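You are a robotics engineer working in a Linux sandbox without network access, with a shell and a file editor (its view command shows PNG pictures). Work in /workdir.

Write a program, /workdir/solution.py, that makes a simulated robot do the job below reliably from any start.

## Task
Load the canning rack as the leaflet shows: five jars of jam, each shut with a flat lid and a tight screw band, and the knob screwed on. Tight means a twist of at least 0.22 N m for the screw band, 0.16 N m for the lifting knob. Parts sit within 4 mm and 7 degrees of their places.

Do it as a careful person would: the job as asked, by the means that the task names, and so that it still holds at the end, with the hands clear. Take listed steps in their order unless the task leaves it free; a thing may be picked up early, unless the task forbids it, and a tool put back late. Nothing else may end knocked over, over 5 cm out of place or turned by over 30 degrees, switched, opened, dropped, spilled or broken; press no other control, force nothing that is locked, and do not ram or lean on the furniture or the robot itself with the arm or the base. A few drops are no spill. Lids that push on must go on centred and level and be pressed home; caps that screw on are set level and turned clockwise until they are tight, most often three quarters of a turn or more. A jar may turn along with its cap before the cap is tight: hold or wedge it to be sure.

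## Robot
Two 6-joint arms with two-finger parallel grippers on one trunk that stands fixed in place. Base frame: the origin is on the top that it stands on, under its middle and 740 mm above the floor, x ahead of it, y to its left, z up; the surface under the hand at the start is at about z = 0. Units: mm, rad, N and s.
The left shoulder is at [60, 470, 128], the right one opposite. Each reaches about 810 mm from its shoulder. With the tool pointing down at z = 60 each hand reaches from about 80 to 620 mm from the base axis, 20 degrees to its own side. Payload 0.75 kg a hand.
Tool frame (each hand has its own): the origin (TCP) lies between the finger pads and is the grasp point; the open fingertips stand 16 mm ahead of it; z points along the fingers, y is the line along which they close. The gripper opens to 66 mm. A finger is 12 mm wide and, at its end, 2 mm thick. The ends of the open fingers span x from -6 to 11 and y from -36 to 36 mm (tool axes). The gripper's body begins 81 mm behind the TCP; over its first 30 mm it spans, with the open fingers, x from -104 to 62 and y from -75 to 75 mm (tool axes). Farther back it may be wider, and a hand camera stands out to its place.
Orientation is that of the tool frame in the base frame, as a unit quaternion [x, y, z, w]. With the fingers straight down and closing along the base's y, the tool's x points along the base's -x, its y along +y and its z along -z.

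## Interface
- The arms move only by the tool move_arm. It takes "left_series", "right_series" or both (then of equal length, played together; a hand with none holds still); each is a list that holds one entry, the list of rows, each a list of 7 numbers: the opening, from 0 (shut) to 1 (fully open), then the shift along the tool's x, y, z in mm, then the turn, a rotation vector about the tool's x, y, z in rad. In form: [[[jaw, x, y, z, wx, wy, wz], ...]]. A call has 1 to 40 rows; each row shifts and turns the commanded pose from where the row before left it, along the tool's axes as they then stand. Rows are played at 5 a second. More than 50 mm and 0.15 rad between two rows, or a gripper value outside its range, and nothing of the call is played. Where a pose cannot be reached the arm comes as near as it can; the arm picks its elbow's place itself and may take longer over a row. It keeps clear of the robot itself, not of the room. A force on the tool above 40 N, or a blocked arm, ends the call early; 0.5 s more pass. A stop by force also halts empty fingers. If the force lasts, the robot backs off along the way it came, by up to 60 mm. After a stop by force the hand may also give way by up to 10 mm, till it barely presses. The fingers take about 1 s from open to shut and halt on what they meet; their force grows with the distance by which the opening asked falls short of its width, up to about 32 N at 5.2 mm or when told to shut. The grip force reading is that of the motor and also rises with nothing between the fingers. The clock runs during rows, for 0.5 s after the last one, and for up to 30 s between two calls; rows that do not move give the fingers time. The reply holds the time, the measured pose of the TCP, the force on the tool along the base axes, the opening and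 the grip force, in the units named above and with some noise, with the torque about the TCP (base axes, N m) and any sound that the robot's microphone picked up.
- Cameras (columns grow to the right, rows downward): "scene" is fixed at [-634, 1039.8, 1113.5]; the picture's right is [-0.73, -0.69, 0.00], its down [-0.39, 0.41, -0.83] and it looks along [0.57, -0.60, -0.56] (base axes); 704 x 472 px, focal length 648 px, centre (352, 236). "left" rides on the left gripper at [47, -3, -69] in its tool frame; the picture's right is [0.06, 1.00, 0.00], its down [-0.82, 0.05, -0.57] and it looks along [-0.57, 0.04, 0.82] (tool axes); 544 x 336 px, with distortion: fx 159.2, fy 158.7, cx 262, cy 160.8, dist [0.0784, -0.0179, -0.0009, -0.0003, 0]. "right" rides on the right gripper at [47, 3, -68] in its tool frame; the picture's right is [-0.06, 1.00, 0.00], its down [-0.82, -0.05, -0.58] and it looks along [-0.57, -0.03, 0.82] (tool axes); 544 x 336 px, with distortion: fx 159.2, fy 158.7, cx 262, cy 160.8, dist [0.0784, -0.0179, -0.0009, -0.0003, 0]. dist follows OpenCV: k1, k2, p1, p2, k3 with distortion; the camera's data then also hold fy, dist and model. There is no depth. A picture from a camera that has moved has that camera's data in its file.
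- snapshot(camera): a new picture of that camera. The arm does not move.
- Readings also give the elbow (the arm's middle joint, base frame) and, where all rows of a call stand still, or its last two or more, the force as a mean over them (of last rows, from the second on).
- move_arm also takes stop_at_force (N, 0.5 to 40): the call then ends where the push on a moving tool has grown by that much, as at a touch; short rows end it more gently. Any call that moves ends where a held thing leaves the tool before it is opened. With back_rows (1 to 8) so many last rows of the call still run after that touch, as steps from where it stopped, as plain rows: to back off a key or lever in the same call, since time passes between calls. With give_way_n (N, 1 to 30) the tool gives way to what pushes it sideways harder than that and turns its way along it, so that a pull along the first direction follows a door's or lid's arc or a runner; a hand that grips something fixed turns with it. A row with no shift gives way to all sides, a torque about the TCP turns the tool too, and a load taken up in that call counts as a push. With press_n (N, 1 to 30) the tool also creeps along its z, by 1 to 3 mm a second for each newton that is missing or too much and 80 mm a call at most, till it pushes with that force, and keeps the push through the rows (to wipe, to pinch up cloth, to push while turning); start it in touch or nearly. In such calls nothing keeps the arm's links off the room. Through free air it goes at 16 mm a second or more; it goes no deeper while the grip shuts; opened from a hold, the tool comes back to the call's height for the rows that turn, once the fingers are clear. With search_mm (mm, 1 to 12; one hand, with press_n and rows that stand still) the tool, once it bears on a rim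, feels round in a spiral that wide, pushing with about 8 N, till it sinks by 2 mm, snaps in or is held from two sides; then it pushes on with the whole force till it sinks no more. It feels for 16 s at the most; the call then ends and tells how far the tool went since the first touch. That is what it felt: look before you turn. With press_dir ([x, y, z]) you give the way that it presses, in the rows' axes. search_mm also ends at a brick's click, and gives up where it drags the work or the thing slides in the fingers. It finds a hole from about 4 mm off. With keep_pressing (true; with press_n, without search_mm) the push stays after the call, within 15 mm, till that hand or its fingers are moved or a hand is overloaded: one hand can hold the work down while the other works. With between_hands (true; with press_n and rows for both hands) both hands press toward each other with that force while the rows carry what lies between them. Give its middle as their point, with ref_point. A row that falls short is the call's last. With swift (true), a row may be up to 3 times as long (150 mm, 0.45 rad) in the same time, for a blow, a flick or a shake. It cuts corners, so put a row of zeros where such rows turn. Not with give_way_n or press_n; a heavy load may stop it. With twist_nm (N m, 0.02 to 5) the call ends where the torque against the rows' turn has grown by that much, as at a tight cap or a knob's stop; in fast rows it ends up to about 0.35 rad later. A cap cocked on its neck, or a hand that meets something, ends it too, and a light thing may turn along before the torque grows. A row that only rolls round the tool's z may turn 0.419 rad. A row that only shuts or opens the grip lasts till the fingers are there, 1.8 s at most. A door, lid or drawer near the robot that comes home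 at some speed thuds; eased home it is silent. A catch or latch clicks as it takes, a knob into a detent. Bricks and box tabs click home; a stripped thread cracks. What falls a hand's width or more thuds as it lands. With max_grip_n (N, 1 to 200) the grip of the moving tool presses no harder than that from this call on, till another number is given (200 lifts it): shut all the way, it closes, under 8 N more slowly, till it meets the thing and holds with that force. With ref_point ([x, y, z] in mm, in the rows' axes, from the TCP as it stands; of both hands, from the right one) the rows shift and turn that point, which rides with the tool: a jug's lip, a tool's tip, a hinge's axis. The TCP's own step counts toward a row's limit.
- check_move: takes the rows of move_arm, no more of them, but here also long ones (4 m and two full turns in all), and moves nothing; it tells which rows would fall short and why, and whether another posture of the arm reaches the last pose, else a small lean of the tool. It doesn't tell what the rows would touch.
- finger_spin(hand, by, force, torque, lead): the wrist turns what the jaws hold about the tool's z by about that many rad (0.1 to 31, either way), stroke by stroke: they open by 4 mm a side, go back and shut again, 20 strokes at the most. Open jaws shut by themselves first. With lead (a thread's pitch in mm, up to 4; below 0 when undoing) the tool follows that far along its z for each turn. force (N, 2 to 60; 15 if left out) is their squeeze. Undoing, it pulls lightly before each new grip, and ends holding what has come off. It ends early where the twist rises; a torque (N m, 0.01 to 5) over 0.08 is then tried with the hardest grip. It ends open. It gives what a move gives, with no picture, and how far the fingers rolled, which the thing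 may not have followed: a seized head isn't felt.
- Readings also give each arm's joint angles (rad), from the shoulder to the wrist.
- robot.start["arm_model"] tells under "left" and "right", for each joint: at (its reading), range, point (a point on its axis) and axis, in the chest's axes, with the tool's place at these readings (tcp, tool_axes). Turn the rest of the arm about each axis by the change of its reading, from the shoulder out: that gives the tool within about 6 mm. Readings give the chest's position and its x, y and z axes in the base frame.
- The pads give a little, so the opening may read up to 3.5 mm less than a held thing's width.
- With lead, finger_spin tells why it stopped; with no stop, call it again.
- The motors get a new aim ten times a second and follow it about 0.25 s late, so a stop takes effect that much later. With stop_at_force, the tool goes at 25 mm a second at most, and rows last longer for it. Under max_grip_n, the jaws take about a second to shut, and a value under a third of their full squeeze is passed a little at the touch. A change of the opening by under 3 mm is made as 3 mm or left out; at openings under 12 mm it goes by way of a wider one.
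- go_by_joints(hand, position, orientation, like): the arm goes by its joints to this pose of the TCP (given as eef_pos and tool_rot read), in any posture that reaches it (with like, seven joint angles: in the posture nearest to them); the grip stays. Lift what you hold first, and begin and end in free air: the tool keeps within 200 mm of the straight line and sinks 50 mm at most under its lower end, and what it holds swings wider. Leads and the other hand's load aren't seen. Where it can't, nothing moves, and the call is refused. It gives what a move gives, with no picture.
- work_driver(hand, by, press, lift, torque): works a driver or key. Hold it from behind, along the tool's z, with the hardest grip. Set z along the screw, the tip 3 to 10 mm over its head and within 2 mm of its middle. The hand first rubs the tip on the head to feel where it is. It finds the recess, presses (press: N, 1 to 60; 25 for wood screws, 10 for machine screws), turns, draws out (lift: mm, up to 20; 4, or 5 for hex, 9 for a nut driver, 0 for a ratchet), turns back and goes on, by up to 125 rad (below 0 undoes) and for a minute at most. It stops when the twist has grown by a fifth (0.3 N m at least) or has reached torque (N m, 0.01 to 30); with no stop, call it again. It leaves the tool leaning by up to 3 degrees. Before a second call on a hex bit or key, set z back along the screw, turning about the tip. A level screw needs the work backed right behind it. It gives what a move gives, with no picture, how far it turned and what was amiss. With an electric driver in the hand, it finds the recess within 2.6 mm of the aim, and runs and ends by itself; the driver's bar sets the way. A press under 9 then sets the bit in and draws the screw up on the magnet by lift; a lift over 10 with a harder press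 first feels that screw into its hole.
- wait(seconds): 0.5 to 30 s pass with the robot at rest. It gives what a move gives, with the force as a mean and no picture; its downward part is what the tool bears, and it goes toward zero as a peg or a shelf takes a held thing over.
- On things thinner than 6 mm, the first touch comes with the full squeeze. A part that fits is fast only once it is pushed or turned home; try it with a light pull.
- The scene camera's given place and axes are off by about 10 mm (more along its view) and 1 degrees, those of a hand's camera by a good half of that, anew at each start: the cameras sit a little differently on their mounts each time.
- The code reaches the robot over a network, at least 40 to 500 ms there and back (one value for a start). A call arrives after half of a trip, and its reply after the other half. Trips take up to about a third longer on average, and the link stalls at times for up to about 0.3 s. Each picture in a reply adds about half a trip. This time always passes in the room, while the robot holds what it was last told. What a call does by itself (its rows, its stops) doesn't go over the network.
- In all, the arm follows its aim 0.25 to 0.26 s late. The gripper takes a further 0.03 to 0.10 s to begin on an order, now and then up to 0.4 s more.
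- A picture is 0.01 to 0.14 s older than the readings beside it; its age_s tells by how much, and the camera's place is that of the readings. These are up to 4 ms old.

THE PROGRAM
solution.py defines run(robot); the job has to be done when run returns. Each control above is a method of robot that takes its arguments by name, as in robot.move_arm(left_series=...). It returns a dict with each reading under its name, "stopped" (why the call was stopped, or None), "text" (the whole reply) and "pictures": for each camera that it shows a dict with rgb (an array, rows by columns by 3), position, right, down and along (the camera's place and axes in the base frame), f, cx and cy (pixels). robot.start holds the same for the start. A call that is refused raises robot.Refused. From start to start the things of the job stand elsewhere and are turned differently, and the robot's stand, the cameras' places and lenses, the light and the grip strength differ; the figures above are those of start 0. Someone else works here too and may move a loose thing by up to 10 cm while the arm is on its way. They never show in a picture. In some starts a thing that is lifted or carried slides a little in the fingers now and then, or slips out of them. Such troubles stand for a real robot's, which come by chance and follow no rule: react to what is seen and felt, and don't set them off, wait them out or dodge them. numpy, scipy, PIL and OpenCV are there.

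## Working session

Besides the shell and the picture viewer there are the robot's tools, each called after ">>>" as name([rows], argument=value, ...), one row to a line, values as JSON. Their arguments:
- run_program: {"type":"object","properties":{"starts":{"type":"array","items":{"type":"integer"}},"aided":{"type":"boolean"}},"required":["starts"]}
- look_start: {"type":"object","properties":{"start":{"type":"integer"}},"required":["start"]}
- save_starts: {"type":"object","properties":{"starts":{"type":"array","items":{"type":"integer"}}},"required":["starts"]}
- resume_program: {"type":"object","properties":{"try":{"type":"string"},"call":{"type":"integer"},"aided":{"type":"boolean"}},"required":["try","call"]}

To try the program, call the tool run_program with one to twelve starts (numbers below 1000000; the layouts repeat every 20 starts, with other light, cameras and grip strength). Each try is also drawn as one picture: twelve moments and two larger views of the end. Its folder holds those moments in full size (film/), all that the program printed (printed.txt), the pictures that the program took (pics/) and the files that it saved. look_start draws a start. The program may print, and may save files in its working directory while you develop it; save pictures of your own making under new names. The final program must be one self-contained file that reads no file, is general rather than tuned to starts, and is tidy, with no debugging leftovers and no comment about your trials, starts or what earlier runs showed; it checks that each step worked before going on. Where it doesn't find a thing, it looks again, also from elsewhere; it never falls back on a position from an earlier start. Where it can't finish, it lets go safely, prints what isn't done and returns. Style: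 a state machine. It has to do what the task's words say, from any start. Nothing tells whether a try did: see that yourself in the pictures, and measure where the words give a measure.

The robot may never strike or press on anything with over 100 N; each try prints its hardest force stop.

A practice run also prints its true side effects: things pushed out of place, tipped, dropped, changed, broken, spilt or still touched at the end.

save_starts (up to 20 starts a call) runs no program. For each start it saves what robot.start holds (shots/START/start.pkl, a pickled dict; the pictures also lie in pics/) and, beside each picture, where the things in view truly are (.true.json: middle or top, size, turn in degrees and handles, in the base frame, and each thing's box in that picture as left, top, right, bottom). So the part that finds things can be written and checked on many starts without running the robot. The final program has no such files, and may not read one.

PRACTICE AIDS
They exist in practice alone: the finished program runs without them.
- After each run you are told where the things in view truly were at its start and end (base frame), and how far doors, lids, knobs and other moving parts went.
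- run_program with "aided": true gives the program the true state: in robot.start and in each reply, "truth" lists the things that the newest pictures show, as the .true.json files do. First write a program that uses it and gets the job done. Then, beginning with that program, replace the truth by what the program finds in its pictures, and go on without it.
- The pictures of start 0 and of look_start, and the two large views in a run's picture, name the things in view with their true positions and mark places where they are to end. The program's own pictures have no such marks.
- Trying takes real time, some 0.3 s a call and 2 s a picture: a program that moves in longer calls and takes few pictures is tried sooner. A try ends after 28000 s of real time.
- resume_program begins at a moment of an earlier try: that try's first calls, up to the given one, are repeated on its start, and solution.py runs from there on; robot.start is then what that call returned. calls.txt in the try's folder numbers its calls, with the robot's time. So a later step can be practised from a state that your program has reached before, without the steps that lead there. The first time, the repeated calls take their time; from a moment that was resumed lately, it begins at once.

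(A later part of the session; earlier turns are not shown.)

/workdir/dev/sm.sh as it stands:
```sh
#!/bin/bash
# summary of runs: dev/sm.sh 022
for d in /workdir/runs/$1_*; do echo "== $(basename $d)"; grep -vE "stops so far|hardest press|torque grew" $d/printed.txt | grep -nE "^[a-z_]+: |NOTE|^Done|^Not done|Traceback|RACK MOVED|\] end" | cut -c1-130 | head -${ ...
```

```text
start 232: the program ran to its end; ended at 569 s after 248 calls; force stops 0; side effects: jam jar4 is still touched; picture: runs/037_start232/film.png
truly, at the start (base frame, mm): canning rack middle [330.0, -71.0, 50.0], turned -101.0 degrees; canning jar middle [230.0, -257.0, 41.0], turned 86.0 degrees; flat lid middle [248.0, 113.0, 19.0], turned 88.0 degrees; canning jar middle [316.0, -264.0, 41.0], turned 86.0 degrees; flat lid middle [332.0, 111.0, 19.0], turned 88.0 degrees; canning jar middle [402.0, -270.0, 41.0], turned 86.0 degrees; flat lid middle [416.0, 108.0, 19.0], turned 88.0 degrees; canning jar middle [187.0, -367.0, 41.0], turned -28.0 degrees; flat lid middle [251.0, 195.0, 19.0], turned 88.0 degrees; canning jar middle [300.0, -388.0, 41.0], turned -146.0 degrees; flat lid middle [335.0, 193.0, 19.0], turned 88.0 degrees; screw band middle [253.0, 277.0, 16.0], turned 88.0 degrees; screw band middle [337.0, 275.0, 16.0], turned 88.0 degrees; screw band middle [433.0, 226.0, 16.0], turned 74.0 degrees; screw band middle [256.0, 359.0, 16.0], turned 88.0 degrees; screw band middle [455.0, 355.0, 16.0], turned -144.0 degrees
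truly, at the end (base frame, mm): canning rack middle [204.0, -36.0, 50.0], turned -114.0 degrees; canning jar middle [252.0, 15.0, 39.0], turned 114.0 degrees; flat lid middle [248.0, 113.0, 19.0], turned 88.0 degrees; canning jar middle [171.0, 26.0, 39.0], turned -178.0 degrees; flat lid middle [332.0, 111.0, 19.0], turned 88.0 degrees; canning jar middle [269.0, -64.0, 39.0], turned -116.0 degrees; flat lid middle [416.0, 108.0, 19.0], turned 88.0 degrees; canning jar middle [136.0, -50.0, 39.0], turned -23.0 degrees; flat lid middle [251.0, 195.0, 19.0], turned 88.0 degrees; canning jar middle [191.0, -435.0, 27.0], turned 8.0 degrees; flat lid middle [335.0, 193.0, 19.0], turned 88.0 degrees; screw band middle [253.0, 277.0, 16.0], turned 88.0 degrees; screw band middle [337.0, 275.0, 16.0], turned 88.0 degrees; screw band middle [433.0, 226.0, 16.0], turned 74.0 degrees; screw band middle [256.0, 359.0, 16.0], turned 88.0 degrees; screw band middle [455.0, 355.0, 16.0], turned -144.0 degrees
                                                                                                                                                                                                                                                                                                                                                                                                                                                                                                                                                                                                                                                                                                                                                                                                                                                                                                                                                                                                                                                                                                                                                                                                                                                                                                                                                                                                                                        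                                                                                                                                                                                                                                                                                                                                                                                                                                                                                                                                                                                                                                                                                                                                                                                                                                                                                                                                                                                                                                                                                                                                                          .

start 235: the program ran to its end; ended at 1395 s after 776 calls; force stops 0; side effects: none; picture: runs/037_start235/film.png
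truly, at the start (base frame, mm): canning rack middle [325.0, -15.0, 50.0], turned -90.0 degrees; canning jar middle [249.0, -170.0, 41.0], turned -53.0 degrees; flat lid middle [243.0, 151.0, 19.0], turned 87.0 degrees; canning jar middle [363.0, -215.0, 41.0], turned 17.0 degrees; flat lid middle [326.0, 147.0, 19.0], turned 87.0 degrees; canning jar middle [344.0, -336.0, 39.0], turned -101.0 degrees; flat lid middle [410.0, 143.0, 19.0], turned 87.0 degrees; canning jar middle [235.0, -346.0, 37.0], turned 22.0 degrees; flat lid middle [247.0, 233.0, 19.0], turned 87.0 degrees; canning jar middle [446.0, -345.0, 37.0], turned 109.0 degrees; flat lid middle [330.0, 229.0, 19.0], turned 87.0 degrees; screw band middle [250.0, 315.0, 16.0], turned 87.0 degrees; screw band middle [334.0, 311.0, 16.0], turned 87.0 degrees; screw band middle [419.0, 340.0, 16.0], turned 133.0 degrees; screw band middle [254.0, 397.0, 16.0], turned 87.0 degrees; screw band middle [338.0, 393.0, 16.0], turned 87.0 degrees
truly, at the end (base frame, mm): canning rack middle [202.0, -48.0, 50.0], turned -118.0 degrees; canning jar middle [251.0, -1.0, 39.0], turned -173.0 degrees; flat lid middle [190.0, -115.0, 72.0], turned -41.0 degrees; canning jar middle [171.0, 13.0, 39.0], turned -34.0 degrees; flat lid middle [264.0, -81.0, 72.0], turned -65.0 degrees; canning jar middle [133.0, -56.0, 39.0], turned 149.0 degrees; flat lid middle [251.0, -1.0, 72.0], turned -58.0 degrees; canning jar middle [264.0, -81.0, 39.0], turned -35.0 degrees; canning jar middle [190.0, -114.0, 39.0], turned 39.0 degrees; screw band middle [190.0, -114.0, 69.0], turned -147.0 degrees; screw band middle [264.0, -81.0, 69.0], turned -178.0 degrees; screw band middle [133.0, -56.0, 69.0], turned -119.0 degrees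; screw band middle [171.0, 13.0, 69.0], turned -170.0 degrees; screw band middle [251.0, -1.0, 69.0], turned -155.0 degrees; lifting knob middle [202.0, -48.0, 105.0], turned 122.0 degrees; lid board middle [332.0, 270.0, 8.0], turned -93.0 degrees
                                                                                                                                                                                                                                                                                                                                                                                                                                                                                                                                                                                                                                                                                                                                                                                                                                                                                                                                                                                                                                                                                                                                                                                                                                                                                                                                                                                                                                                                                                                                                                                                                                                                                                                                                                                                                                                                                                                                                                                                                                                                                                                                                                                                                                      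                                                                                                                                                                                                                                                                                                                                                            .
```

```bash
cd /workdir && dev/sm.sh 037 12
```

```text
== 037_start217
72:    NOTE 127 stopped in row 9 (right hand): the held thing left the tool; the commanded pose is now the measured one
73:place: the right arm stopped on its way: stopped in row 9 (right hand): the held thing left the tool; the commanded pose is now
131:    NOTE 195 stopped in row 18 (right hand): the held thing left the tool; the commanded pose is now the measured one
132:place: the right arm stopped on its way: stopped in row 18 (right hand): the held thing left the tool; the commanded pose is n
279:    NOTE 376 stopped in row 27 (left hand): the held thing left the tool; the commanded pose is now the measured one
280:place: the left arm stopped on its way: stopped in row 27 (left hand): the held thing left the tool; the commanded pose is now
290:find: no loose lid is to be seen within reach
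297:find: no loose lid is to be seen within reach
305:find: no loose lid is to be seen within reach
312:find: no loose lid is to be seen within reach
320:Not done: 1 of the 5 lids aren't on.
321:Not done: 5 of the 5 bands aren't on.
== 037_start218
239:    NOTE 333 stopped in row 3 (right hand): the held thing left the tool; the commanded pose is now the measured one
240:centre_lid: the right arm stopped on its way: stopped in row 3 (right hand): the held thing left the tool; the commanded pose 
497:Done: five jars are shut tight in the rack, and the knob is screwed on.
498:[786] end [5, 5, 5, 5, 5] 5
== 037_start219
325:pick: the band isn't where it was seen
590:Done: five jars are shut tight in the rack, and the knob is screwed on.
591:[935] end [5, 5, 5, 5, 5] 5
== 037_start220
494:    NOTE 751 stopped in row 3 (right hand): the force on the tool passed its limit at 40 N (the readings are from after the st
521:Done: five jars are shut tight in the rack, and the knob is screwed on.
522:[811] end [5, 5, 5, 5, 5] 5
== 037_start221
542:Done: five jars are shut tight in the rack, and the knob is screwed on.
543:[821] end [5, 5, 5, 5, 5] 5
== 037_start222
245:pick: the band isn't where it was seen
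338:place: the band doesn't go over the lid
577:Done: five jars are shut tight in the rack, and the knob is screwed on.
578:[906] end [5, 5, 5, 5, 5] 5
== 037_start223
477:Done: five jars are shut tight in the rack, and the knob is screwed on.
478:[735] end [5, 5, 5, 5, 5] 5
== 037_start225
63:pick: the jar isn't where it was seen
525:Done: five jars are shut tight in the rack, and the knob is screwed on.
526:[792] end [5, 5, 5, 5, 5] 5
== 037_start228
239:pick: the band isn't where it was seen
496:Done: five jars are shut tight in the rack, and the knob is screwed on.
497:[776] end [5, 5, 5, 5, 5] 5
== 037_start231
501:Done: five jars are shut tight in the rack, and the knob is screwed on.
502:[773] end [5, 5, 5, 5, 5] 5
== 037_start232
115:    NOTE 175 stopped in row 5 (right hand): the held thing left the tool; the commanded pose is now the measured one
116:place: the right arm stopped on its way: stopped in row 5 (right hand): the held thing left the tool; the commanded pose is no
129:stand_up: the fallen jar can't be reached
145:stand_up: the fallen jar can't be reached
159:examine_jar: the right hand can't look at [ 195. -436.   36.]
173:stand_up: the fallen jar can't be reached
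189:stand_up: the fallen jar can't be reached
203:examine_jar: the right hand can't look at [ 195. -436.   36.]
214:stand_up: the fallen jar can't be reached
228:examine_jar: the right hand can't look at [ 195. -435.   36.]
239:stand_up: the fallen jar can't be reached
244:Not done: 1 of the 5 jars aren't in the rack.
== 037_start235
505:Done: five jars are shut tight in the rack, and the knob is screwed on.
506:[776] end [5, 5, 5, 5, 5] 5
```

```bash
cd /workdir && sed -n '55,80p;118,140p;266,322p' runs/037_start217/printed.txt | cut -c1-200
```

```text
      inch [-0.34 -0.74 -1.64]
      inch [ 0.65  0.12 -0.71]
      down 16.0 [-0.14  0.8  17.39] [-0.4, 0.1, 3.2]
      down 7.0 [-0.23  0.83  8.04] [-1.3, -1.7, 2.3]
      down -2.0 [-0.09  0.85  1.05] [-2.4, -7.7, 3.6]
[114] inspect jar 2 t=201
    placed [174.4  24.6  72.5] [ 1.66 -1.12  0.47 -0.02  0.02] 0.89 1.00 jam 0.673
[115] plan jar 2 t=201
[115] find jar 0 t=201
    guess [ 353.74 -294.92   72.12] [0.01 0.01 1.  ] 0.0 0.7371564685056105
[117] pick jar 0 t=206
    near [ 352.9 -295.3   73.4] [-0.   -0.02  1.  ] 0.94 1.00 0.0
      inch [-0.1   0.11 -0.38]
    at [0.44 0.37 0.2 ] [ 0.   -0.01  0.  ]
    held [  2.9   0.1 -15.2] [ 0.02 -0.   -1.  ] 0.95 was [  2.8   0.  -14.8] [-0. -0. -1.] 53.7
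[126] place jar 0 t=218
    carry [ 91.  91.  91.  91.  91. 100. 100.] 0.0
    NOTE 127 stopped in row 9 (right hand): the held thing left the tool; the commanded pose is now the measured one
place: the right arm stopped on its way: stopped in row 9 (right hand): the held thing left the tool; the commanded pose is now the measured one
    TROUBLE
[127] recover jar 0 t=222
[131] plan jar 0 t=229
[131] seek jar 0 t=229
    rack 96 [-0.11 -0.31 -0.45 -0.   -0.    0.  ]
    rack 118 [ 0.39 -0.73 -0.26 -0.   -0.   -0.  ]
[135] find jar 0 t=237
      down -2.0 [-0.03  0.9  -0.26] [-1.0, -4.8, 3.9]
[182] inspect jar 3 t=318
    placed [140.2 -49.7  71.6] [-0.13  0.35 -0.42 -0.    0.03] 0.98 1.00 jam 0.731
[183] plan jar 3 t=318
[183] find jar 4 t=318
    guess [ 243.33 -351.15   71.31] [-0.01 -0.29  0.96] 0.24 0.5746551644156113
[185] pick jar 4 t=323
    near [ 243.2 -352.2   69.4] [-0.03 -0.29  0.96] 0.94 0.99 0.24
      inch [ 0.3   0.46 -0.42]
    at [-1.02  0.33 -0.4 ] [-0.   -0.    0.01]
    held [ -4.4   0.2 -14.3] [-0.23 -0.   -0.97] 0.66 was [ -4.7   0.  -13.5] [-0.24 -0.   -0.97] 53.7
[194] place jar 4 t=338
    carry [ 96.  95.  95.  94.  93.  93. 101.] 0.0
    NOTE 195 stopped in row 18 (right hand): the held thing left the tool; the commanded pose is now the measured one
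place: the right arm stopped on its way: stopped in row 18 (right hand): the held thing left the tool; the commanded pose is now the measured one
    TROUBLE
[195] recover jar 4 t=343
[199] plan jar 4 t=350
[199] seek jar 4 t=350
    rack 80 [-1.56  0.52  0.27 -0.    0.    0.  ]
    rack 66 [-0.76  0.13 -0.71 -0.   -0.    0.  ]
[203] find jar 4 t=360
    guess [ 210.26 -213.19   70.3 ] [-0.29  0.01  0.96] 0.24 1.0413496552142298
[362] plan lid 1 t=635
[362] find lid 2 t=635
    guess [466.31 153.76  18.39] [-0.02 -0.    1.  ] 0.08 -0.861807560735151
[364] pick lid 2 t=639
    near [465.5 154.1  21. ] [ 0.   -0.01  1.  ] 0.93 0.92 0.08
      inch [-0.09  1.42 -1.06]
      inch [-1.15  0.04 -0.54]
      inch [ 1.1  -0.32  0.28]
      inch [-2.57  0.8  -1.68]
    at [0.82 0.04 0.4 ] [-0.   -0.01 -0.  ]
    held [ 3.7  0.1 11.9] [-0.1  0.  -1. ] 0.96 was [ 4.3  0.  11.5] [-0.09  0.01 -1.  ] 48.9
[375] place lid 2 t=656
    carry [ 66.  51.  51.  51.  78. 106. 106. 106. 108.] 0.0
    NOTE 376 stopped in row 27 (left hand): the held thing left the tool; the commanded pose is now the measured one
place: the left arm stopped on its way: stopped in row 27 (left hand): the held thing left the tool; the commanded pose is now the measured one
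    TROUBLE
[376] recover lid 2 t=663
[380] plan lid 2 t=670
[380] seek lid 2 t=670
    rack 58 [ 0.39 -1.15  0.44 -0.    0.    0.  ]
    rack 56 [ 0.41 -1.77  0.79  0.    0.    0.  ]
[384] find lid 2 t=681
    guess [223.81  72.97  21.3 ] [0.03 0.04 1.  ] 0.32 -1.5798649822441597
[403] find lid 2 t=734
find: no loose lid is to be seen within reach
    TROUBLE
[417] recover lid 2 t=774
[419] plan lid 2 t=780
[420] find lid 2 t=784
    guess [223.9   70.52  19.07] [0.02 0.08 1.  ] 0.32 -1.5818518437069184
[439] find lid 2 t=834
find: no loose lid is to be seen within reach
    TROUBLE
[453] recover lid 2 t=874
[455] plan lid 2 t=880
[456] find lid 2 t=885
    guess [534.29 202.49  21.31] [0.01 0.   1.  ] 0.32 -0.513961464913811
    guess [222.57  64.14  10.41] [0.02 0.12 0.99] 0.32 -1.5901863435271069
[479] find lid 2 t=946
find: no loose lid is to be seen within reach
    TROUBLE
[493] recover lid 2 t=986
[495] plan lid 2 t=991
[496] find lid 2 t=996
    guess [223.99  72.76  21.01] [0.01 0.04 1.  ] 0.32 -1.5796823531833872
[515] find lid 2 t=1044
find: no loose lid is to be seen within reach
    TROUBLE
[529] recover lid 2 t=1085
[531] plan lid 2 t=1090
[532] find lid 2 t=1095
    guess [223.67  70.92  18.61] [0.03 0.09 1.  ] 0.32 -1.5819930513366856
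[551] find lid 2 t=1144
[551] give_up lid 2 t=1144
Not done: 1 of the 5 lids aren't on.
Not done: 5 of the 5 bands aren't on.
Not done: 5 of the 5 bands aren't tight.
```

```bash
cd /workdir && sed -n '100,160p;230,250p' runs/037_start232/printed.txt | cut -c1-200; sed -n '225,262p' runs/037_start218/printed.txt | cut -c1-200
```

```text
[159] inspect jar 3 t=342
    placed [138.6 -48.   72.9] [-0.29  0.71  0.92 -0.05  0.03] 0.94 1.00 jam 0.807
[160] plan jar 3 t=342
[160] find jar 4 t=342
    guess [ 304.17 -384.59   74.88] [0.02 0.02 1.  ] 0.32 1.536241770986329
[162] pick jar 4 t=349
    near [ 304.  -384.1   73.5] [-0.   -0.01  1.  ] 0.99 0.99 0.32
      inch [-1.07  0.5  -0.14]
      inch [ 0.59  0.12 -0.27]
      inch [-1.95  0.24 -0.68]
      inch [ 0.33  0.15 -0.45]
    at [0.11 0.01 0.21] [-0.01 -0.01  0.01]
    held [ -6.6  -0.7 -13. ] [-0.3  -0.01 -0.95] 0.85 was [ -6.6   0.  -12.5] [-0.31 -0.01 -0.95] 53.1
[174] place jar 4 t=371
    carry [144. 144. 144. 142. 111.  93.  92. 102.] 0.0
    NOTE 175 stopped in row 5 (right hand): the held thing left the tool; the commanded pose is now the measured one
place: the right arm stopped on its way: stopped in row 5 (right hand): the held thing left the tool; the commanded pose is now the measured one
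    TROUBLE
[175] recover jar 4 t=374
[177] plan jar 4 t=377
[177] seek jar 4 t=377
    rack 34 [-2.29  1.03 -0.47 -0.   -0.    0.  ]
    fallen? [ 196.4  -421.98   35.5 ] [-0.1   0.99 -0.  ] 0.70
    fallen? [ 196.1  -421.82   35.5 ] [-0.11  0.99 -0.  ] 0.82
    rack 64 [-1.9  -0.27 -1.07 -0.   -0.    0.01]
[181] find jar 4 t=387
[181] examine_jar jar 4 t=387
    jar [ 194.43 -433.4    35.5 ] [ 0.13 -0.99  0.  ] 0.96
[183] stand_up jar 4 t=391
stand_up: the fallen jar can't be reached
    TROUBLE
[183] recover jar 4 t=391
[185] plan jar 4 t=396
[185] seek jar 4 t=396
    rack 0 None
    fallen? [ 194.22 -424.78   35.5 ] [-0.07  1.   -0.  ] 0.72
    fallen? [ 195.11 -437.45   35.5 ] [ 0.15 -0.99  0.  ] 0.79
    rack 31 [-1.42 -0.16 -0.71 -0.    0.    0.  ]
    fallen? [ 193.12 -422.97   35.5 ] [-0.13  0.99  0.  ] 0.70
    fallen? [ 194.61 -435.53   35.5 ] [ 0.14 -0.99  0.  ] 0.90
    fallen? [ 195.18 -435.12   35.5 ] [ 0.14 -0.99  0.  ] 0.92
[189] find jar 4 t=406
[189] examine_jar jar 4 t=406
    jar [ 194.53 -433.35   35.5 ] [ 0.14 -0.99  0.  ] 0.97
[191] stand_up jar 4 t=412
stand_up: the fallen jar can't be reached
    TROUBLE
[191] recover jar 4 t=412
[193] plan jar 4 t=417
[193] seek jar 4 t=417
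    rack 0 None
    fallen? [ 194.26 -423.55   35.5 ] [-0.07  1.   -0.  ] 0.73
    fallen? [ 195.2  -436.47   35.5 ] [ 0.13 -0.99 -0.  ] 0.80
    rack 22 [-2.4  -0.14 -0.84 -0.    0.    0.  ]
    fallen? [ 194.61 -435.53   35.5 ] [ 0.14 -0.99  0.  ] 0.90
    fallen? [ 193.02 -423.04   35.5 ] [-0.13  0.99  0.  ] 0.70
    fallen? [ 194.59 -435.27   35.5 ] [ 0.13 -0.99  0.  ] 0.91
[197] find jar 4 t=426
[197] examine_jar jar 4 t=426
examine_jar: the right hand can't look at [ 195. -436.   36.]
    TROUBLE
[237] recover jar 4 t=539
[239] plan jar 4 t=544
[239] find jar 4 t=544
    fallen? [ 194.77 -426.84   35.5 ] [ 0.15 -0.99  0.  ] 1.12
    fallen? [ 194.81 -426.09   35.5 ] [ 0.17 -0.99  0.  ] 1.02
    fallen? [ 195.34 -429.19   35.5 ] [ 0.98 -0.18  0.  ] 1.07
[241] examine_jar jar 4 t=547
    jar [ 194.82 -433.39   35.5 ] [ 0.17 -0.98 -0.  ] 0.96
[243] stand_up jar 4 t=556
stand_up: the fallen jar can't be reached
    TROUBLE
[243] recover jar 4 t=556
[245] plan jar 4 t=562
[245] give_up jar 4 t=562
Not done: 1 of the 5 jars aren't in the rack.
Not done: 5 of the 5 lids aren't on.
Not done: 5 of the 5 bands aren't on.
Not done: 5 of the 5 bands aren't tight.
Not done: the knob isn't screwed tight.
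[248] end [1, 1, 1, 1, 0] 0
                                                                                                                                                                                                        
    held [ 6.2 -0.1  8.8] [ 0.04  0.   -1.  ] 0.72 was [ 3.1  0.  11.5] [ 0.  0. -1.] 48.8
    rack 15 [-0.86  0.69  0.01  0.   -0.   -0.  ]
      inch [-1.19  0.73 -1.58]
      inch [ 0.32 -0.33  0.03]
      inch [-0.2   1.52 -0.46]
      inch [ 0.37 -0.23 -0.43]
      down 5.6 [0.3  0.37 3.59] [-2.1, 7.6, -0.3]
[321] inspect lid 2 t=563
    placed [165.7   9.4  74.9] [-3.87  0.85 -0.08  0.01  0.  ] 0.50 0.99 jam 0.000
[322] centre_lid lid 2 t=563
    look lid [169.7   7.2  75.7] [ 0.37 -1.63 -0.26  0.06 -0.04] 0.71 1.00
      inch [ 0.19 -1.54 -0.86]
      inch [-0.18 -0.14 -1.31]
    edge 48.8 [ 1.13 -1.61  1.35]
    NOTE 333 stopped in row 3 (right hand): the held thing left the tool; the commanded pose is now the measured one
centre_lid: the right arm stopped on its way: stopped in row 3 (right hand): the held thing left the tool; the commanded pose is now the measured one
    TROUBLE
[333] recover lid 2 t=586
[337] inspect lid 2 t=593
    placed [169.6   9.4  75.6] [ 0.02  0.83  0.55 -0.    0.  ] 0.67 1.00 jam 0.000
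[341] plan lid 2 t=603
[341] seek band 4 t=603
    rack 59 [0.02 1.65 0.03 0.   0.   0.  ]
    rack 58 [-0.24  0.42  0.66 -0.   -0.    0.  ]
[346] find band 4 t=615
    guess [244.18 264.87  22.79] [0.   0.01 1.  ] 0.4 -0.8380942797777042
[348] pick band 4 t=620
    near [242.6 263.3  22.7] [ 0.   -0.01  1.  ] 0.95 1.00 0.4
      inch [-0.04  0.05 -1.21]
    at [0.4  1.03 0.21] [-0.01 -0.    0.01]
    held [-2.1 -0.1  5.8] [-0.39 -0.01 -0.92] 0.94 was [-2.3  0.   6.3] [-0.4  -0.01 -0.92] 55.6
[356] place band 4 t=632
    carry [ 59.  55.  55.  55.  67.  99. 110. 110. 133. 133. 114.] 0.0
    held [-2.2  0.   6.3] [-0.39 -0.01 -0.92] 0.95 was [-2.1 -0.1  5.8] [-0.39 -0.01 -0.92] 55.6
    rack 18 [ 0.38  1.02 -0.    0.   -0.   -0.  ]
      inch [-0.46  0.13 -0.27]
      inch [-0.06  0.16  0.75]
      hook [ 3.94 -0.56  6.55] 2.2
```

```bash
cd /workdir && cat dev/pics.py && ls runs/037_start217/pics | grep png | awk -F_ '$1+0>=60' | tr '\n' ' ' | cut -c1-900; grep -n "snapshot" runs/037_start217/calls.txt | awk -F: '$1>=378 && $1<=406' | cut -c1-100; grep -n "PLATE_RADIUS\b" dev/p3_view.py | head -3
```

```text
"""pics.py dir from to [cols] [scale]: sheet of the snapshots"""
import sys; sys.path.insert(0,'/workdir/dev')
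from rec import *; from sheet import sheet
d=sys.argv[1]; R=[tuple(map(int,r.split('-'))) for r in sys.argv[2].split(',')]; ims=[];lab=[]
for n,k,r in read_log('/workdir/runs/'+d)[1:]:
    if n=='snapshot' and any(a<=k['n']<=b for a,b in R): ims.append(r['pictures'][k['camera']]['rgb']); lab.append('%d %s'%(k['n'],k['tag']))
sheet(ims,'/workdir/v/a.png',int(sys.argv[3]) if len(sys.argv)>3 else 3,float(sys.argv[4]) if len(sys.argv)>4 else 1.0,labels=lab)
071_right.png 074_right.png 076_right.png 085_right.png 087_right.png 097_right.png 110_right.png 112_right.png 115_right.png 126_right.png 129_right.png 141_right.png 144_right.png 146_right.png 154_right.png 162_right.png 164_right.png 166_right.png 169_right.png 178_right.png 181_right.png 189_right.png 192_right.png 194_right.png 204_right.png 206_right.png 217_right.png 220_right.png 222_right.png 229_right.png 237_right.png 239_right.png 242_right.png 244_right.png 254_right.png 257_right.png 266_right.png 271_left.png 275_left.png 279_left.png 284_left.png 288_left.png 291_left.png 293_left.png 295_left.png 305_left.png 307_left.png 318_left.png 320_left.png 322_left.png 332_left.png 334_left.png 341_left.png 344_left.png 346_left.png 354_left.png 356_left.png 366_left.png 368_left.png 370_left.png 378_left.png 381_left.png 390_left.png 398_left.png 409_left.png 411_left.png 413_l
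382:382 674.2 s snapshot
384:384 681.1 s snapshot
386:386 688.2 s snapshot
388:388 692.1 s snapshot
390:390 696.1 s snapshot
392:392 699.5 s snapshot
394:394 704.1 s snapshot
396:396 709.7 s snapshot
398:398 716.6 s snapshot
400:400 720.8 s snapshot
402:402 728.2 s snapshot
405:405 736.1 s snapshot
206:PLATE_RADIUS, PLATE_TOP, HOLE_PITCH = 101.0, 6.0, 12.0
240:    uv = dark_spots(view, np.subtract(low, PLATE_RADIUS), np.add(high, PLATE_RADIUS))
291:    uv = dark_spots(view, near - reach - PLATE_RADIUS, near + reach + PLATE_RADIUS)
```

```bash
cd /workdir && python3 dev/pics.py 037_start217 380-392 2 1.3
```

```text
(no output)
```

View /workdir/v/a.png

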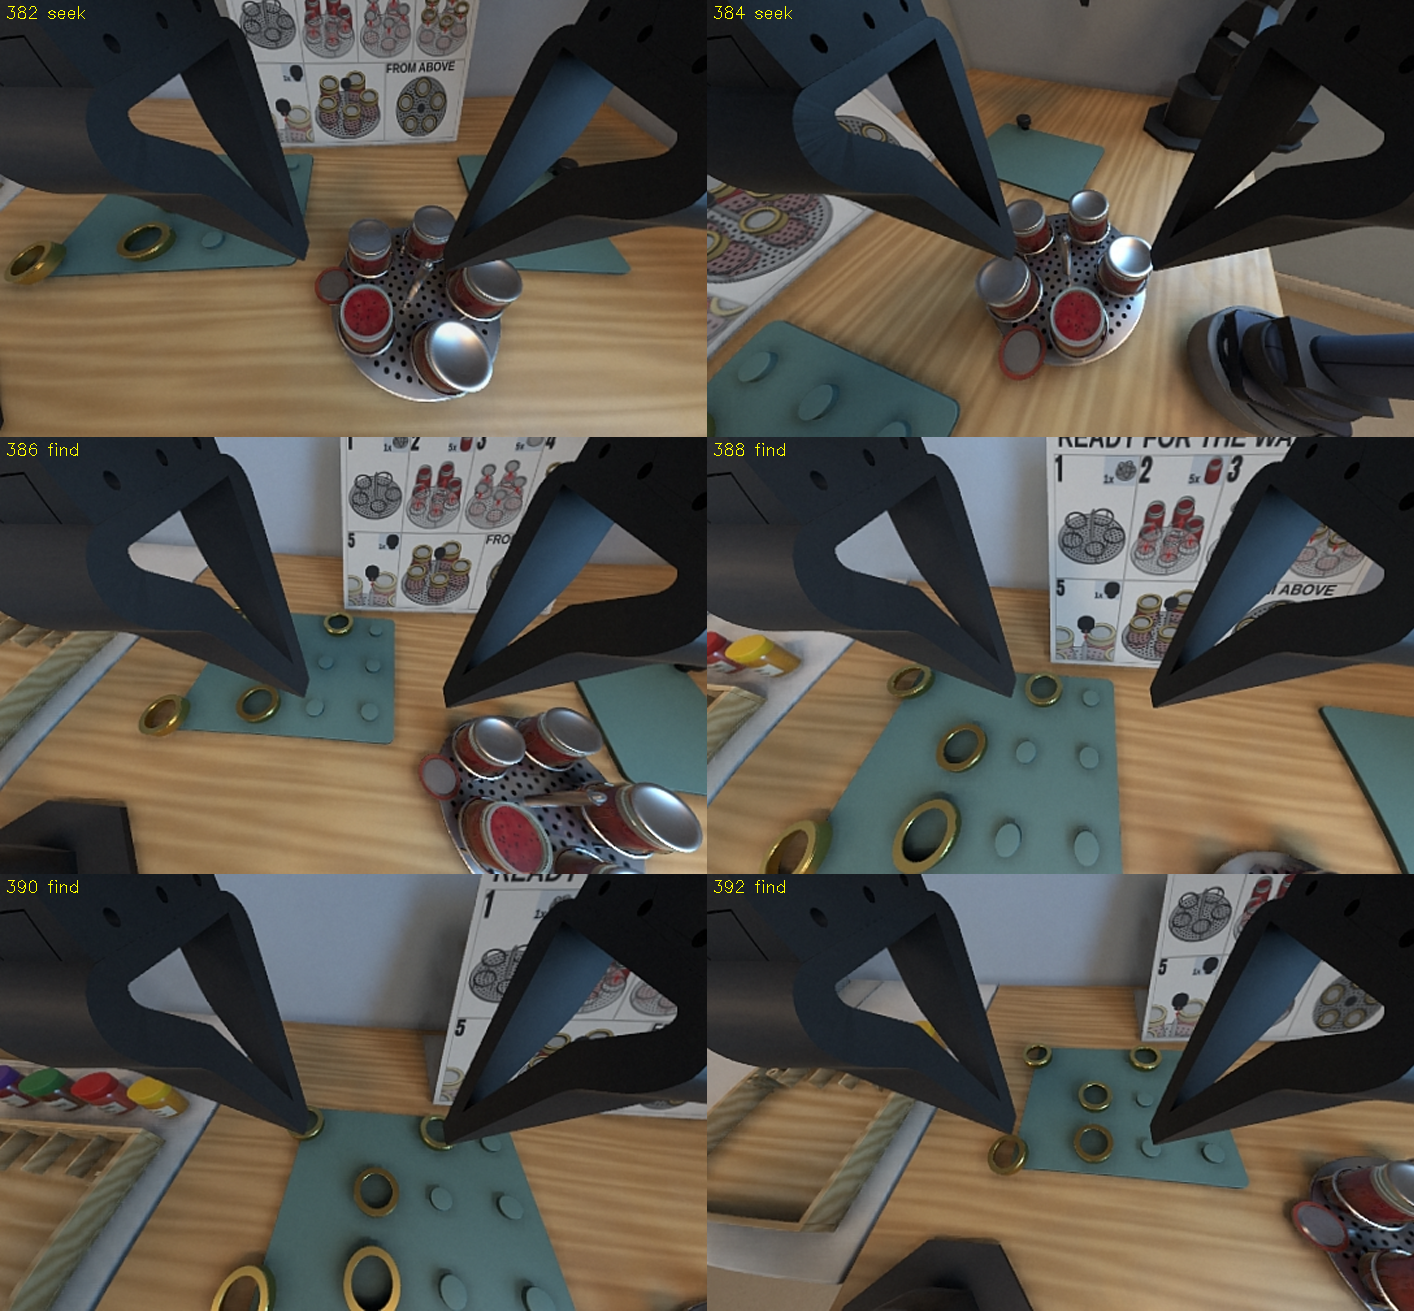

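```bash
cd /workdir && cat dev/dropsum.py | head -30; grep -h "^DROP" runs/025_start*/printed.txt | cut -c1-220; cat dev/slips.py | head -30
```

```text
import sys,re,glob,ast,numpy as np
for d in sorted(glob.glob('/workdir/runs/%s_*'%sys.argv[1])):
    L=[l for l in open(d+'/printed.txt').read().splitlines() if not re.search('stops so far|hardest press|torque grew',l)]; print('==',d[-3:])
    for i,l in enumerate(L):
        if l.startswith('DROP'):
            m=re.match(r'DROP (\w+) (\d+) (\d+) \[(.*?)\] (.*)',l); p=np.array(m[4].split(),float); T=ast.literal_eval(m[5])
            T=[t for t in T if not (t[1]==0 and abs(t[0][2]-dict(lid=19,band=16,jar=41)[m[1]])<.6 and np.hypot(*(np.array(t[0][:2])-p[:2]))>25) and not(t[1]<3 and abs(t[0][2]-dict(lid=72,band=74,jar=-9)[m[1]])<1.1)]
            T.sort(key=lambda t:np.hypot(*(np.array(t[0][:2])-p[:2])))
            out=[]
            for k in L[i+2:]:
                if k.startswith(('DROP','SKIP')): out.append(k[:4]); break
                if re.match(r'[a-z_]+: ',k): out.append(k[:34])
                if 'inspect' in k and k.startswith('['): out.append('insp'); break
            print(i,m[1],m[2]+'/'+m[3],p.round(),[([round(v) for v in t[0]],round(t[1])) for t in T[:1]],' | '.join(dict.fromkeys(out)))
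DROP lid 8 16 [296.84  54.58 134.21] [([291.0, 157.0, 19.0], 0), ([375.0, 157.0, 19.0], 0), ([459.0, 157.0, 19.0], 0), ([293.0, 94.0, 3.0], 0), ([375.0, 239.0, 19.0], 0)]
DROP lid 5 5 [269.42 -63.5  138.32] []
DROP lid 2 8 [338.17  89.77 134.84] [([197.0, -105.0, 72.0], 0), ([441.0, 88.0, 3.0], 180), ([459.0, 157.0, 19.0], 0), ([265.0, -57.0, 75.0], 180), ([375.0, 239.0, 19.0], 0)]
DROP lid 3 8 [394.06  85.66 136.66] [([197.0, -105.0, 72.0], 0), ([441.0, 88.0, 3.0], 180), ([423.0, 62.0, 6.0], 9), ([265.0, -57.0, 75.0], 180), ([375.0, 239.0, 19.0], 0)]
DROP lid 7 8 [209.67  41.3  133.28] []
DROP band 7 16 [326.24 130.71 137.2 ] [([325.0, 147.0, 20.0], 9), ([375.0, 321.0, 16.0], 0), ([468.0, 231.0, 16.0], 0), ([466.0, 437.0, 16.0], 0), ([267.0, 444.0, 13.0], 11)]
DROP band 4 16 [395.49 223.41 137.42] [([198.0, -105.0, 74.0], 0), ([413.0, 271.0, 16.0], 0), ([468.0, 231.0, 16.0], 0), ([466.0, 437.0, 16.0], 0), ([267.0, 445.0, 13.0], 11)]
DROP band 11 16 [262.61  26.11 138.16] []
DROP band 10 16 [356.77 197.89 137.5 ] []
DROP band 8 16 [392.35 187.62 138.42] []
DROP lid 6 8 [224.49 -68.39 135.12] [([232.0, -53.0, 24.0], 139), ([337.0, 105.0, 19.0], 0), ([421.0, 110.0, 19.0], 0), ([248.0, 181.0, 19.0], 0), ([332.0, 186.0, 19.0], 0)]
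DROP lid 5 8 [316.25  12.52 135.77] [([232.0, -53.0, 24.0], 139), ([201.0, -117.0, 72.0], 0), ([421.0, 110.0, 19.0], 0), ([248.0, 181.0, 19.0], 0), ([328.0, 41.0, 3.0], 0)]
DROP lid 6 8 [217.25 -36.98 134.62] [([232.0, -53.0, 24.0], 139), ([201.0, -117.0, 72.0], 0), ([327.0, -4.0, 3.0], 0), ([245.0, 187.0, 19.0], 0), ([305.0, 46.0, 3.0], 0)]
DROP lid 6 7 [258.76  44.03 133.44] [([232.0, -53.0, 24.0], 139), ([201.0, -117.0, 72.0], 0), ([327.0, -4.0, 3.0], 0), ([258.0, 61.0, 10.0], 176), ([305.0, 45.0, 3.0], 0)]
DROP lid 14 33 [252.09   2.73 135.77] [([232.0, -53.0, 24.0], 139), ([201.0, -117.0, 72.0], 0), ([330.0, -2.0, 3.0], 180), ([265.0, 66.0, 10.0], 171), ([309.0, 44.0, 3.0], 0)]
DROP band 9 16 [272.47  52.78 138.07] [([281.0, 69.0, 18.0], 8), ([330.0, 292.0, 16.0], 0), ([464.0, 252.0, 13.0], 12), ([237.0, 351.0, 16.0], 0), ([415.0, 370.0, 16.0], 0)]
DROP band 6 8 [300.22  -0.9  139.03] [([281.0, 69.0, 18.0], 10), ([310.0, 28.0, 21.0], 19), ([464.0, 252.0, 13.0], 12), ([237.0, 351.0, 16.0], 0), ([415.0, 370.0, 16.0], 0)]
DROP band 16 16 [134.69 -63.42 137.16] [([281.0, 69.0, 18.0], 10), ([310.0, 27.0, 21.0], 19), ([464.0, 252.0, 13.0], 12), ([270.0, -74.0, 74.0], 0), ([194.0, -26.0, 35.0], 117)]
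DROP band 8 8 [253.01   4.22 139.2 ] [([276.0, 84.0, 21.0], 169), ([310.0, 29.0, 13.0], 1), ([138.0, -62.0, 74.0], 0), ([270.0, -74.0, 74.0], 0), ([194.0, -26.0, 34.0], 117)]
DROP band 14 16 [189.14  10.64 136.09] [([273.0, 88.0, 21.0], 169), ([197.0, 68.0, 15.0], 2), ([138.0, -62.0, 74.0], 0), ([270.0, -74.0, 74.0], 0), ([188.0, -29.0, 34.0], 117)]
DROP lid 4 8 [273.81  -0.51 133.22] []
DROP lid 6 8 [302.08  -0.64 135.91] [([228.0, 123.0, 19.0], 0), ([324.0, 38.0, 3.0], 180), ([395.0, 113.0, 19.0], 0), ([233.0, 205.0, 19.0], 0), ([310.0, 16.0, 8.0], 1)]
DROP lid 7 8 [156.9  -35.56 132.9 ] [([174.0, -38.0, 30.0], 110), ([324.0, 38.0, 3.0], 180), ([395.0, 113.0, 19.0], 0), ([233.0, 205.0, 19.0], 0), ([270.0, -67.0, 72.0], 0)]
DROP lid 7 7 [255.59  17.34 132.78] [([174.0, -38.0, 30.0], 110), ([324.0, 38.0, 3.0], 180), ([395.0, 113.0, 19.0], 0), ([273.0, 125.0, 11.0], 180), ([270.0, -67.0, 72.0], 0)]
DROP lid 7 8 [189.26  35.37 136.16] [([174.0, -38.0, 30.0], 110), ([324.0, 38.0, 3.0], 180), ([395.0, 111.0, 19.0], 0), ([250.0, 81.0, 10.0], 18), ([270.0, -67.0, 72.0], 0)]
DROP band 1 16 [239.94 268.62 137.58] [([209.0, 310.0, 16.0], 0), ([311.0, 290.0, 16.0], 0), ([410.0, 209.0, 16.0], 0), ([229.0, 390.0, 16.0], 0), ([416.0, 352.0, 16.0], 0)]
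DROP band 10 16 [293.47  85.18 138.75] [([256.0, 154.0, 16.0], 180), ([199.0, -106.0, 74.0], 0), ([410.0, 209.0, 16.0], 0), ([229.0, 390.0, 16.0], 0), ([416.0, 352.0, 16.0], 0)]
DROP band 3 16 [268.45 324.59 136.54] [([256.0, 154.0, 16.0], 180), ([199.0, -106.0, 74.0], 0), ([269.0, -67.0, 74.0], 0), ([226.0, 353.0, 16.0], 180), ([416.0, 352.0, 16.0], 0)]
DROP band 4 13 [285.41 221.16 137.43] [([257.0, 147.0, 16.0], 180), ([199.0, -106.0, 74.0], 0), ([269.0, -67.0, 74.0], 0), ([268.0, 238.0, 16.0], 180), ([413.0, 348.0, 16.0], 0)]
DROP band 13 24 [221.83  76.1  138.56] [([220.0, 71.0, 15.0], 177), ([199.0, -106.0, 74.0], 0), ([269.0, -67.0, 74.0], 0), ([268.0, 237.0, 16.0], 180), ([414.0, 347.0, 16.0], 0)]
DROP lid 1 8 [305.32 143.84 137.22] [([301.0, 101.0, 19.0], 0), ([385.0, 105.0, 19.0], 0), ([469.0, 109.0, 19.0], 0), ([297.0, 186.0, 19.0], 0), ([381.0, 187.0, 19.0], 0)]
DROP lid 1 8 [389.37 147.3  133.08] [([301.0, 101.0, 19.0], 0), ([385.0, 105.0, 19.0], 0), ([469.0, 109.0, 19.0], 0), ([193.0, -106.0, 72.0], 0), ([383.0, 186.0, 19.0], 0)]
DROP lid 5 8 [218.9   -7.32 136.72] [([297.0, -14.0, 9.0], 180), ([385.0, 105.0, 19.0], 0), ([469.0, 109.0, 19.0], 0), ([193.0, -106.0, 72.0], 0), ([262.0, -63.0, 72.0], 0)]
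DROP lid 1 8 [443.28  74.   134.21] [([297.0, -14.0, 9.0], 180), ([243.0, 16.0, 72.0], 0), ([467.0, 107.0, 19.0], 0), ([193.0, -106.0, 72.0], 0), ([262.0, -63.0, 72.0], 0)]
DROP band 8 16 [309.68  70.63 137.32] [([302.0, 91.0, 16.0], 0), ([377.0, 269.0, 16.0], 0), ([493.0, 255.0, 16.0], 0), ([290.0, 347.0, 16.0], 0), ([373.0, 351.0, 16.0], 0)]
DROP band 9 13 [336.23   8.45 138.83] [([192.0, -105.0, 74.0], 0), ([302.0, 18.0, 14.0], 166), ([493.0, 255.0, 16.0], 0), ([290.0, 347.0, 16.0], 0), ([373.0, 351.0, 16.0], 0)]
DROP band 11 16 [258.33  48.24 136.43] [([192.0, -105.0, 74.0], 0), ([302.0, 18.0, 14.0], 166), ([493.0, 255.0, 16.0], 0), ([259.0, 90.0, 15.0], 17), ([373.0, 351.0, 16.0], 0)]
DROP band 8 8 [253.44  13.43 140.89] [([192.0, -105.0, 74.0], 0), ([306.0, 18.0, 14.0], 166), ([255.0, 111.0, 15.0], 165), ([129.0, -52.0, 74.0], 0), ([373.0, 351.0, 16.0], 0)]
DROP band 3 15 [372.98 257.67 138.39] [([192.0, -105.0, 74.0], 0), ([306.0, 18.0, 14.0], 166), ([255.0, 111.0, 15.0], 165), ([129.0, -52.0, 74.0], 0), ([367.0, 278.0, 16.0], 0)]
import sys,glob,numpy as np
from rec import read_log
for d in sys.argv[1:]:
    log=read_log('/workdir/runs/'+d); shut={}
    for i,(name,k,r) in enumerate(log):
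        if name!='move_arm': continue
        side='left' if 'left_series' in k else 'right'
        if 'max_grip_n' in k: shut[side]=(r['time'],np.array(r[side+'_eef_pos']),r[side+'_width'],i)
        if r['stopped'] and 'held thing' in r['stopped']:
            t,p,w,j=shut[side]
            moves=[(m,round(log[m][2]['time']-t,1),len(log[m][1][side+'_series'][0])) for m in range(j+1,i+1) if log[m][0]=='move_arm']
            print(d,i,k['tag'],side,'w',w,'dt %.1f'%(r['time']-t),'from',p,'at',r[side+'_eef_pos'],r['stopped'][:18],moves[:5])
```

```bash
cd /workdir && for d in runs/02[2-9]_start* runs/03[0-7]_start*; do n=$(grep -c "NOTE.*held thing left" $d/printed.txt 2>/dev/null); if [ "${n:-0}" -gt 0 ]; then echo "$d $n: $(grep -B3 'NOTE.*held thing left' $d/printed.txt | grep -E '^\[|NOTE' | sed -E 's/\(.*//; s/t=[0-9]+//; s/ +NOTE//; s/stopped in//' | tr '\n' ' ' | cut -c1-260)"; fi; done
```

```text
runs/024_start122 1: [268] place lid 3   270  row 10  
runs/024_start124 2: [70] place jar 1   71  row 3  [290] place lid 3   291  row 2  
runs/024_start128 1:  874  row 11  
runs/025_start142 1:  317  row 6  
runs/026_start148 1: [69] place jar 1   71 heard: thud  71  row 6  
runs/026_start151 2:  133  row 6   149  row 6  
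runs/026_start158 1: [143] place jar 3   145 heard: thud  145  row 9  
runs/029_start168 2:  50  row 10  [244] place jar 0   245  row 21  
runs/029_start172 2: [276] place lid 3   277 head pan, tilt: [-0.108, 0.988]  277  row 7  [316] place lid 3   317 head pan, tilt: [-0.108, 0.988]  317  row 26  
runs/029_start182 3:  271  row 4   310  row 3   386  row 4  
runs/032_start182 1:  391  row 5  
runs/034_start203 1: [162] place jar 3   163  row 8  
runs/034_start204 1: [244] place lid 0   245  row 26  
runs/037_start217 3: [126] place jar 0   127  row 9  [194] place jar 4   195  row 18  [375] place lid 2   376  row 27  
runs/037_start218 1:  333  row 3  
runs/037_start232 1: [174] place jar 4   175  row 5  
```

```bash
cd /workdir && cat dev/calib.py dev/rec.py | head -70; grep -A2 -E "^\[3(1[6-9]|2[0-9])\]" runs/029_start172/printed.txt | cut -c1-120 | head -20; python3 dev/pics.py 029_start172 318-330 2 1.3; cp v/a.png v/b.png; grep -n "^DROP" runs/025_start138/printed.txt | cut -c1-60 | head -3; grep -E "^\[" runs/025_start138/printed.txt | grep lid | head -30 | tr '\n' ' '
```

```text
"""dev: replays the first states of a run without checkpoints, to get its calibration; gives calibrated views"""
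from exp import *
from rec import read_log
import io,contextlib
class Replayer:
    Refused=RuntimeError
    def __init__(s,log): s.log=log; s.start=log[0][2]; s.i=0
    def __getattr__(s,name):
        def g(**k):
            s.i+=1; assert s.log[s.i][0]==name,(s.i,name,s.log[s.i][0]); return s.log[s.i][2]
        return g
def cal(d):
    p='/workdir/runs/'+d+'/cal.pkl'
    if not os.path.exists(p):
        import glob
        cks=sorted(glob.glob('/workdir/runs/'+d+'/ck/*.pkl'),key=lambda f:int(f.split('/')[-1][:-4]))
        if cks: job,_=load(cks[-1],None)
        else:
            job=Job(Replayer(read_log('/workdir/runs/'+d))); s=job.fit_cameras
            with contextlib.redirect_stdout(io.StringIO()):
                while s!=job.plan: s=job.step(s)
        pickle.dump(({k:(h.offsets,h.mount,getattr(h,'cast',np.zeros(2))) for k,h in job.hands.items()},job.rack),open(p,'wb'))
    return pickle.load(open(p,'rb'))
def cviews(d,pred):
    c,rack=cal(d); log=read_log('/workdir/runs/'+d); job=Job(Replayer(log)); job.rack=rack; out=[]
    for k,h in job.hands.items(): h.offsets,h.mount,h.cast=c[k]
    for name,k,r in log[1:]:
        if name=='snapshot':
            if pred(k,r):
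                h=job.hands[k['camera']]; v=View(r['pictures'][h.side],h.pose,h.mount,h.width,h.cast); v.raw=r['pictures'][h.side]['rgb']; v.n=k['n']; v.tag=k['tag']; v.truth=r.get('truth'); v.side=h.side; v.run=d; out.append(v)
        elif 'time' in r:
            for h in job.hands.values(): h.read(r)
    return job,out
import pickle, zlib, numpy as np
class Recorder:
    """wraps the robot; logs calls to rec.stream, one pickle each"""
    def __init__(s,robot,keep_truth=True):
        s._r=robot; s.start=robot.start; s.Refused=robot.Refused; s.tag=None; s.truth=robot.start.get('truth'); s.n=0
        s.f=open('rec.stream','wb'); pickle.dump(('start',{},robot.start),s.f)
    def __getattr__(s,name):
        f=getattr(s._r,name)
        def g(**k):
            r=f(**k); s.n+=1; pickle.dump((name,dict(k,tag=s.tag,n=s.n),r),s.f); s.f.flush()
            for l in r.get('text','').splitlines():
                if not l.startswith(('left','right','chest','time','taken','stops so far','hardest press')): print('    NOTE',s.n,l[:150])
            if r.get('truth') is not None: s.truth=r['truth']
            return r
        return g
    def save(s): s.f.flush()
def read_log(d):
    import os
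    if os.path.exists(d+'/rec.pkl'): return pickle.load(open(d+'/rec.pkl','rb'))
    out=[]
    with open(d+'/rec.stream','rb') as f:
        while True:
            try: out.append(pickle.load(f))
            except (EOFError,pickle.UnpicklingError): return out
def shots(path):
    """[(tag, side, picture, last move reply, truth)]"""
    log=pickle.load(open(path,'rb')); last=log[0][2]; out=[]
    for n,k,r in log[1:]:
        if n=='snapshot': out.append((k['tag'],k['camera'],r['pictures'][k['camera']],last,r.get('truth')))
        elif 'time' in r: last=r
    return log[0][2],out
[316] place lid 3 t=467
    carry [ 64.  51.  54.  85. 106. 106. 130. 130. 124.] 0.0
    NOTE 317 head pan, tilt: [-0.108, 0.988]
--
[317] recover lid 3 t=473
    NOTE 318 head pan, tilt: [-0.108, 0.988]
    NOTE 319 head pan, tilt: [-0.108, 0.988]
--
[321] plan lid 3 t=479
[321] seek lid 3 t=479
    NOTE 322 head pan, tilt: [-0.108, 0.988]
    rack 48 [ 1.31  0.17 -0.82  0.    0.   -0.01]
--
[325] find lid 3 t=489
    guess [417.05 111.92  21.28] [-0.  0.  1.] 0.16 -0.7869825258145761
    NOTE 326 head pan, tilt: [-0.108, 0.988]
[327] pick lid 3 t=493
    NOTE 328 head pan, tilt: [-0.108, 0.988]
    near [420.6 105.8  22.6] [-0.01 -0.01  1.  ] 0.90 1.00 0.16
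130:DROP lid 6 8 [224.49 -68.39 135.12] [([232.0, -53.0, 24.
165:DROP lid 5 8 [316.25  12.52 135.77] [([232.0, -53.0, 24.
220:DROP lid 6 8 [217.25 -36.98 134.62] [([232.0, -53.0, 24.
[184] sight_rims lid 4 t=266 [203] plan lid 4 t=288 [203] find lid 4 t=288 [208] pick lid 4 t=298 [216] place lid 4 t=309 [220] recover lid 4 t=313 [222] plan lid 4 t=319 [222] find lid 4 t=319 [228] pick lid 4 t=330 [239] place lid 4 t=344 [249] inspect lid 4 t=358 [250] plan lid 4 t=358 [250] find lid 0 t=358 [252] pick lid 0 t=362 [260] place lid 0 t=373 [264] recover lid 0 t=377 [266] plan lid 0 t=383 [266] find lid 0 t=383 [276] pick lid 0 t=404 [289] place lid 0 t=420 [289] recover lid 0 t=420 [301] plan lid 0 t=437 [301] find lid 0 t=437 [301] plan lid 0 t=437 [301] find lid 3 t=437 [303] pick lid 3 t=439 [312] recover lid 3 t=454 [316] plan lid 3 t=460 [316] find lid 3 t=460 [318] pick lid 3 t=464 
```

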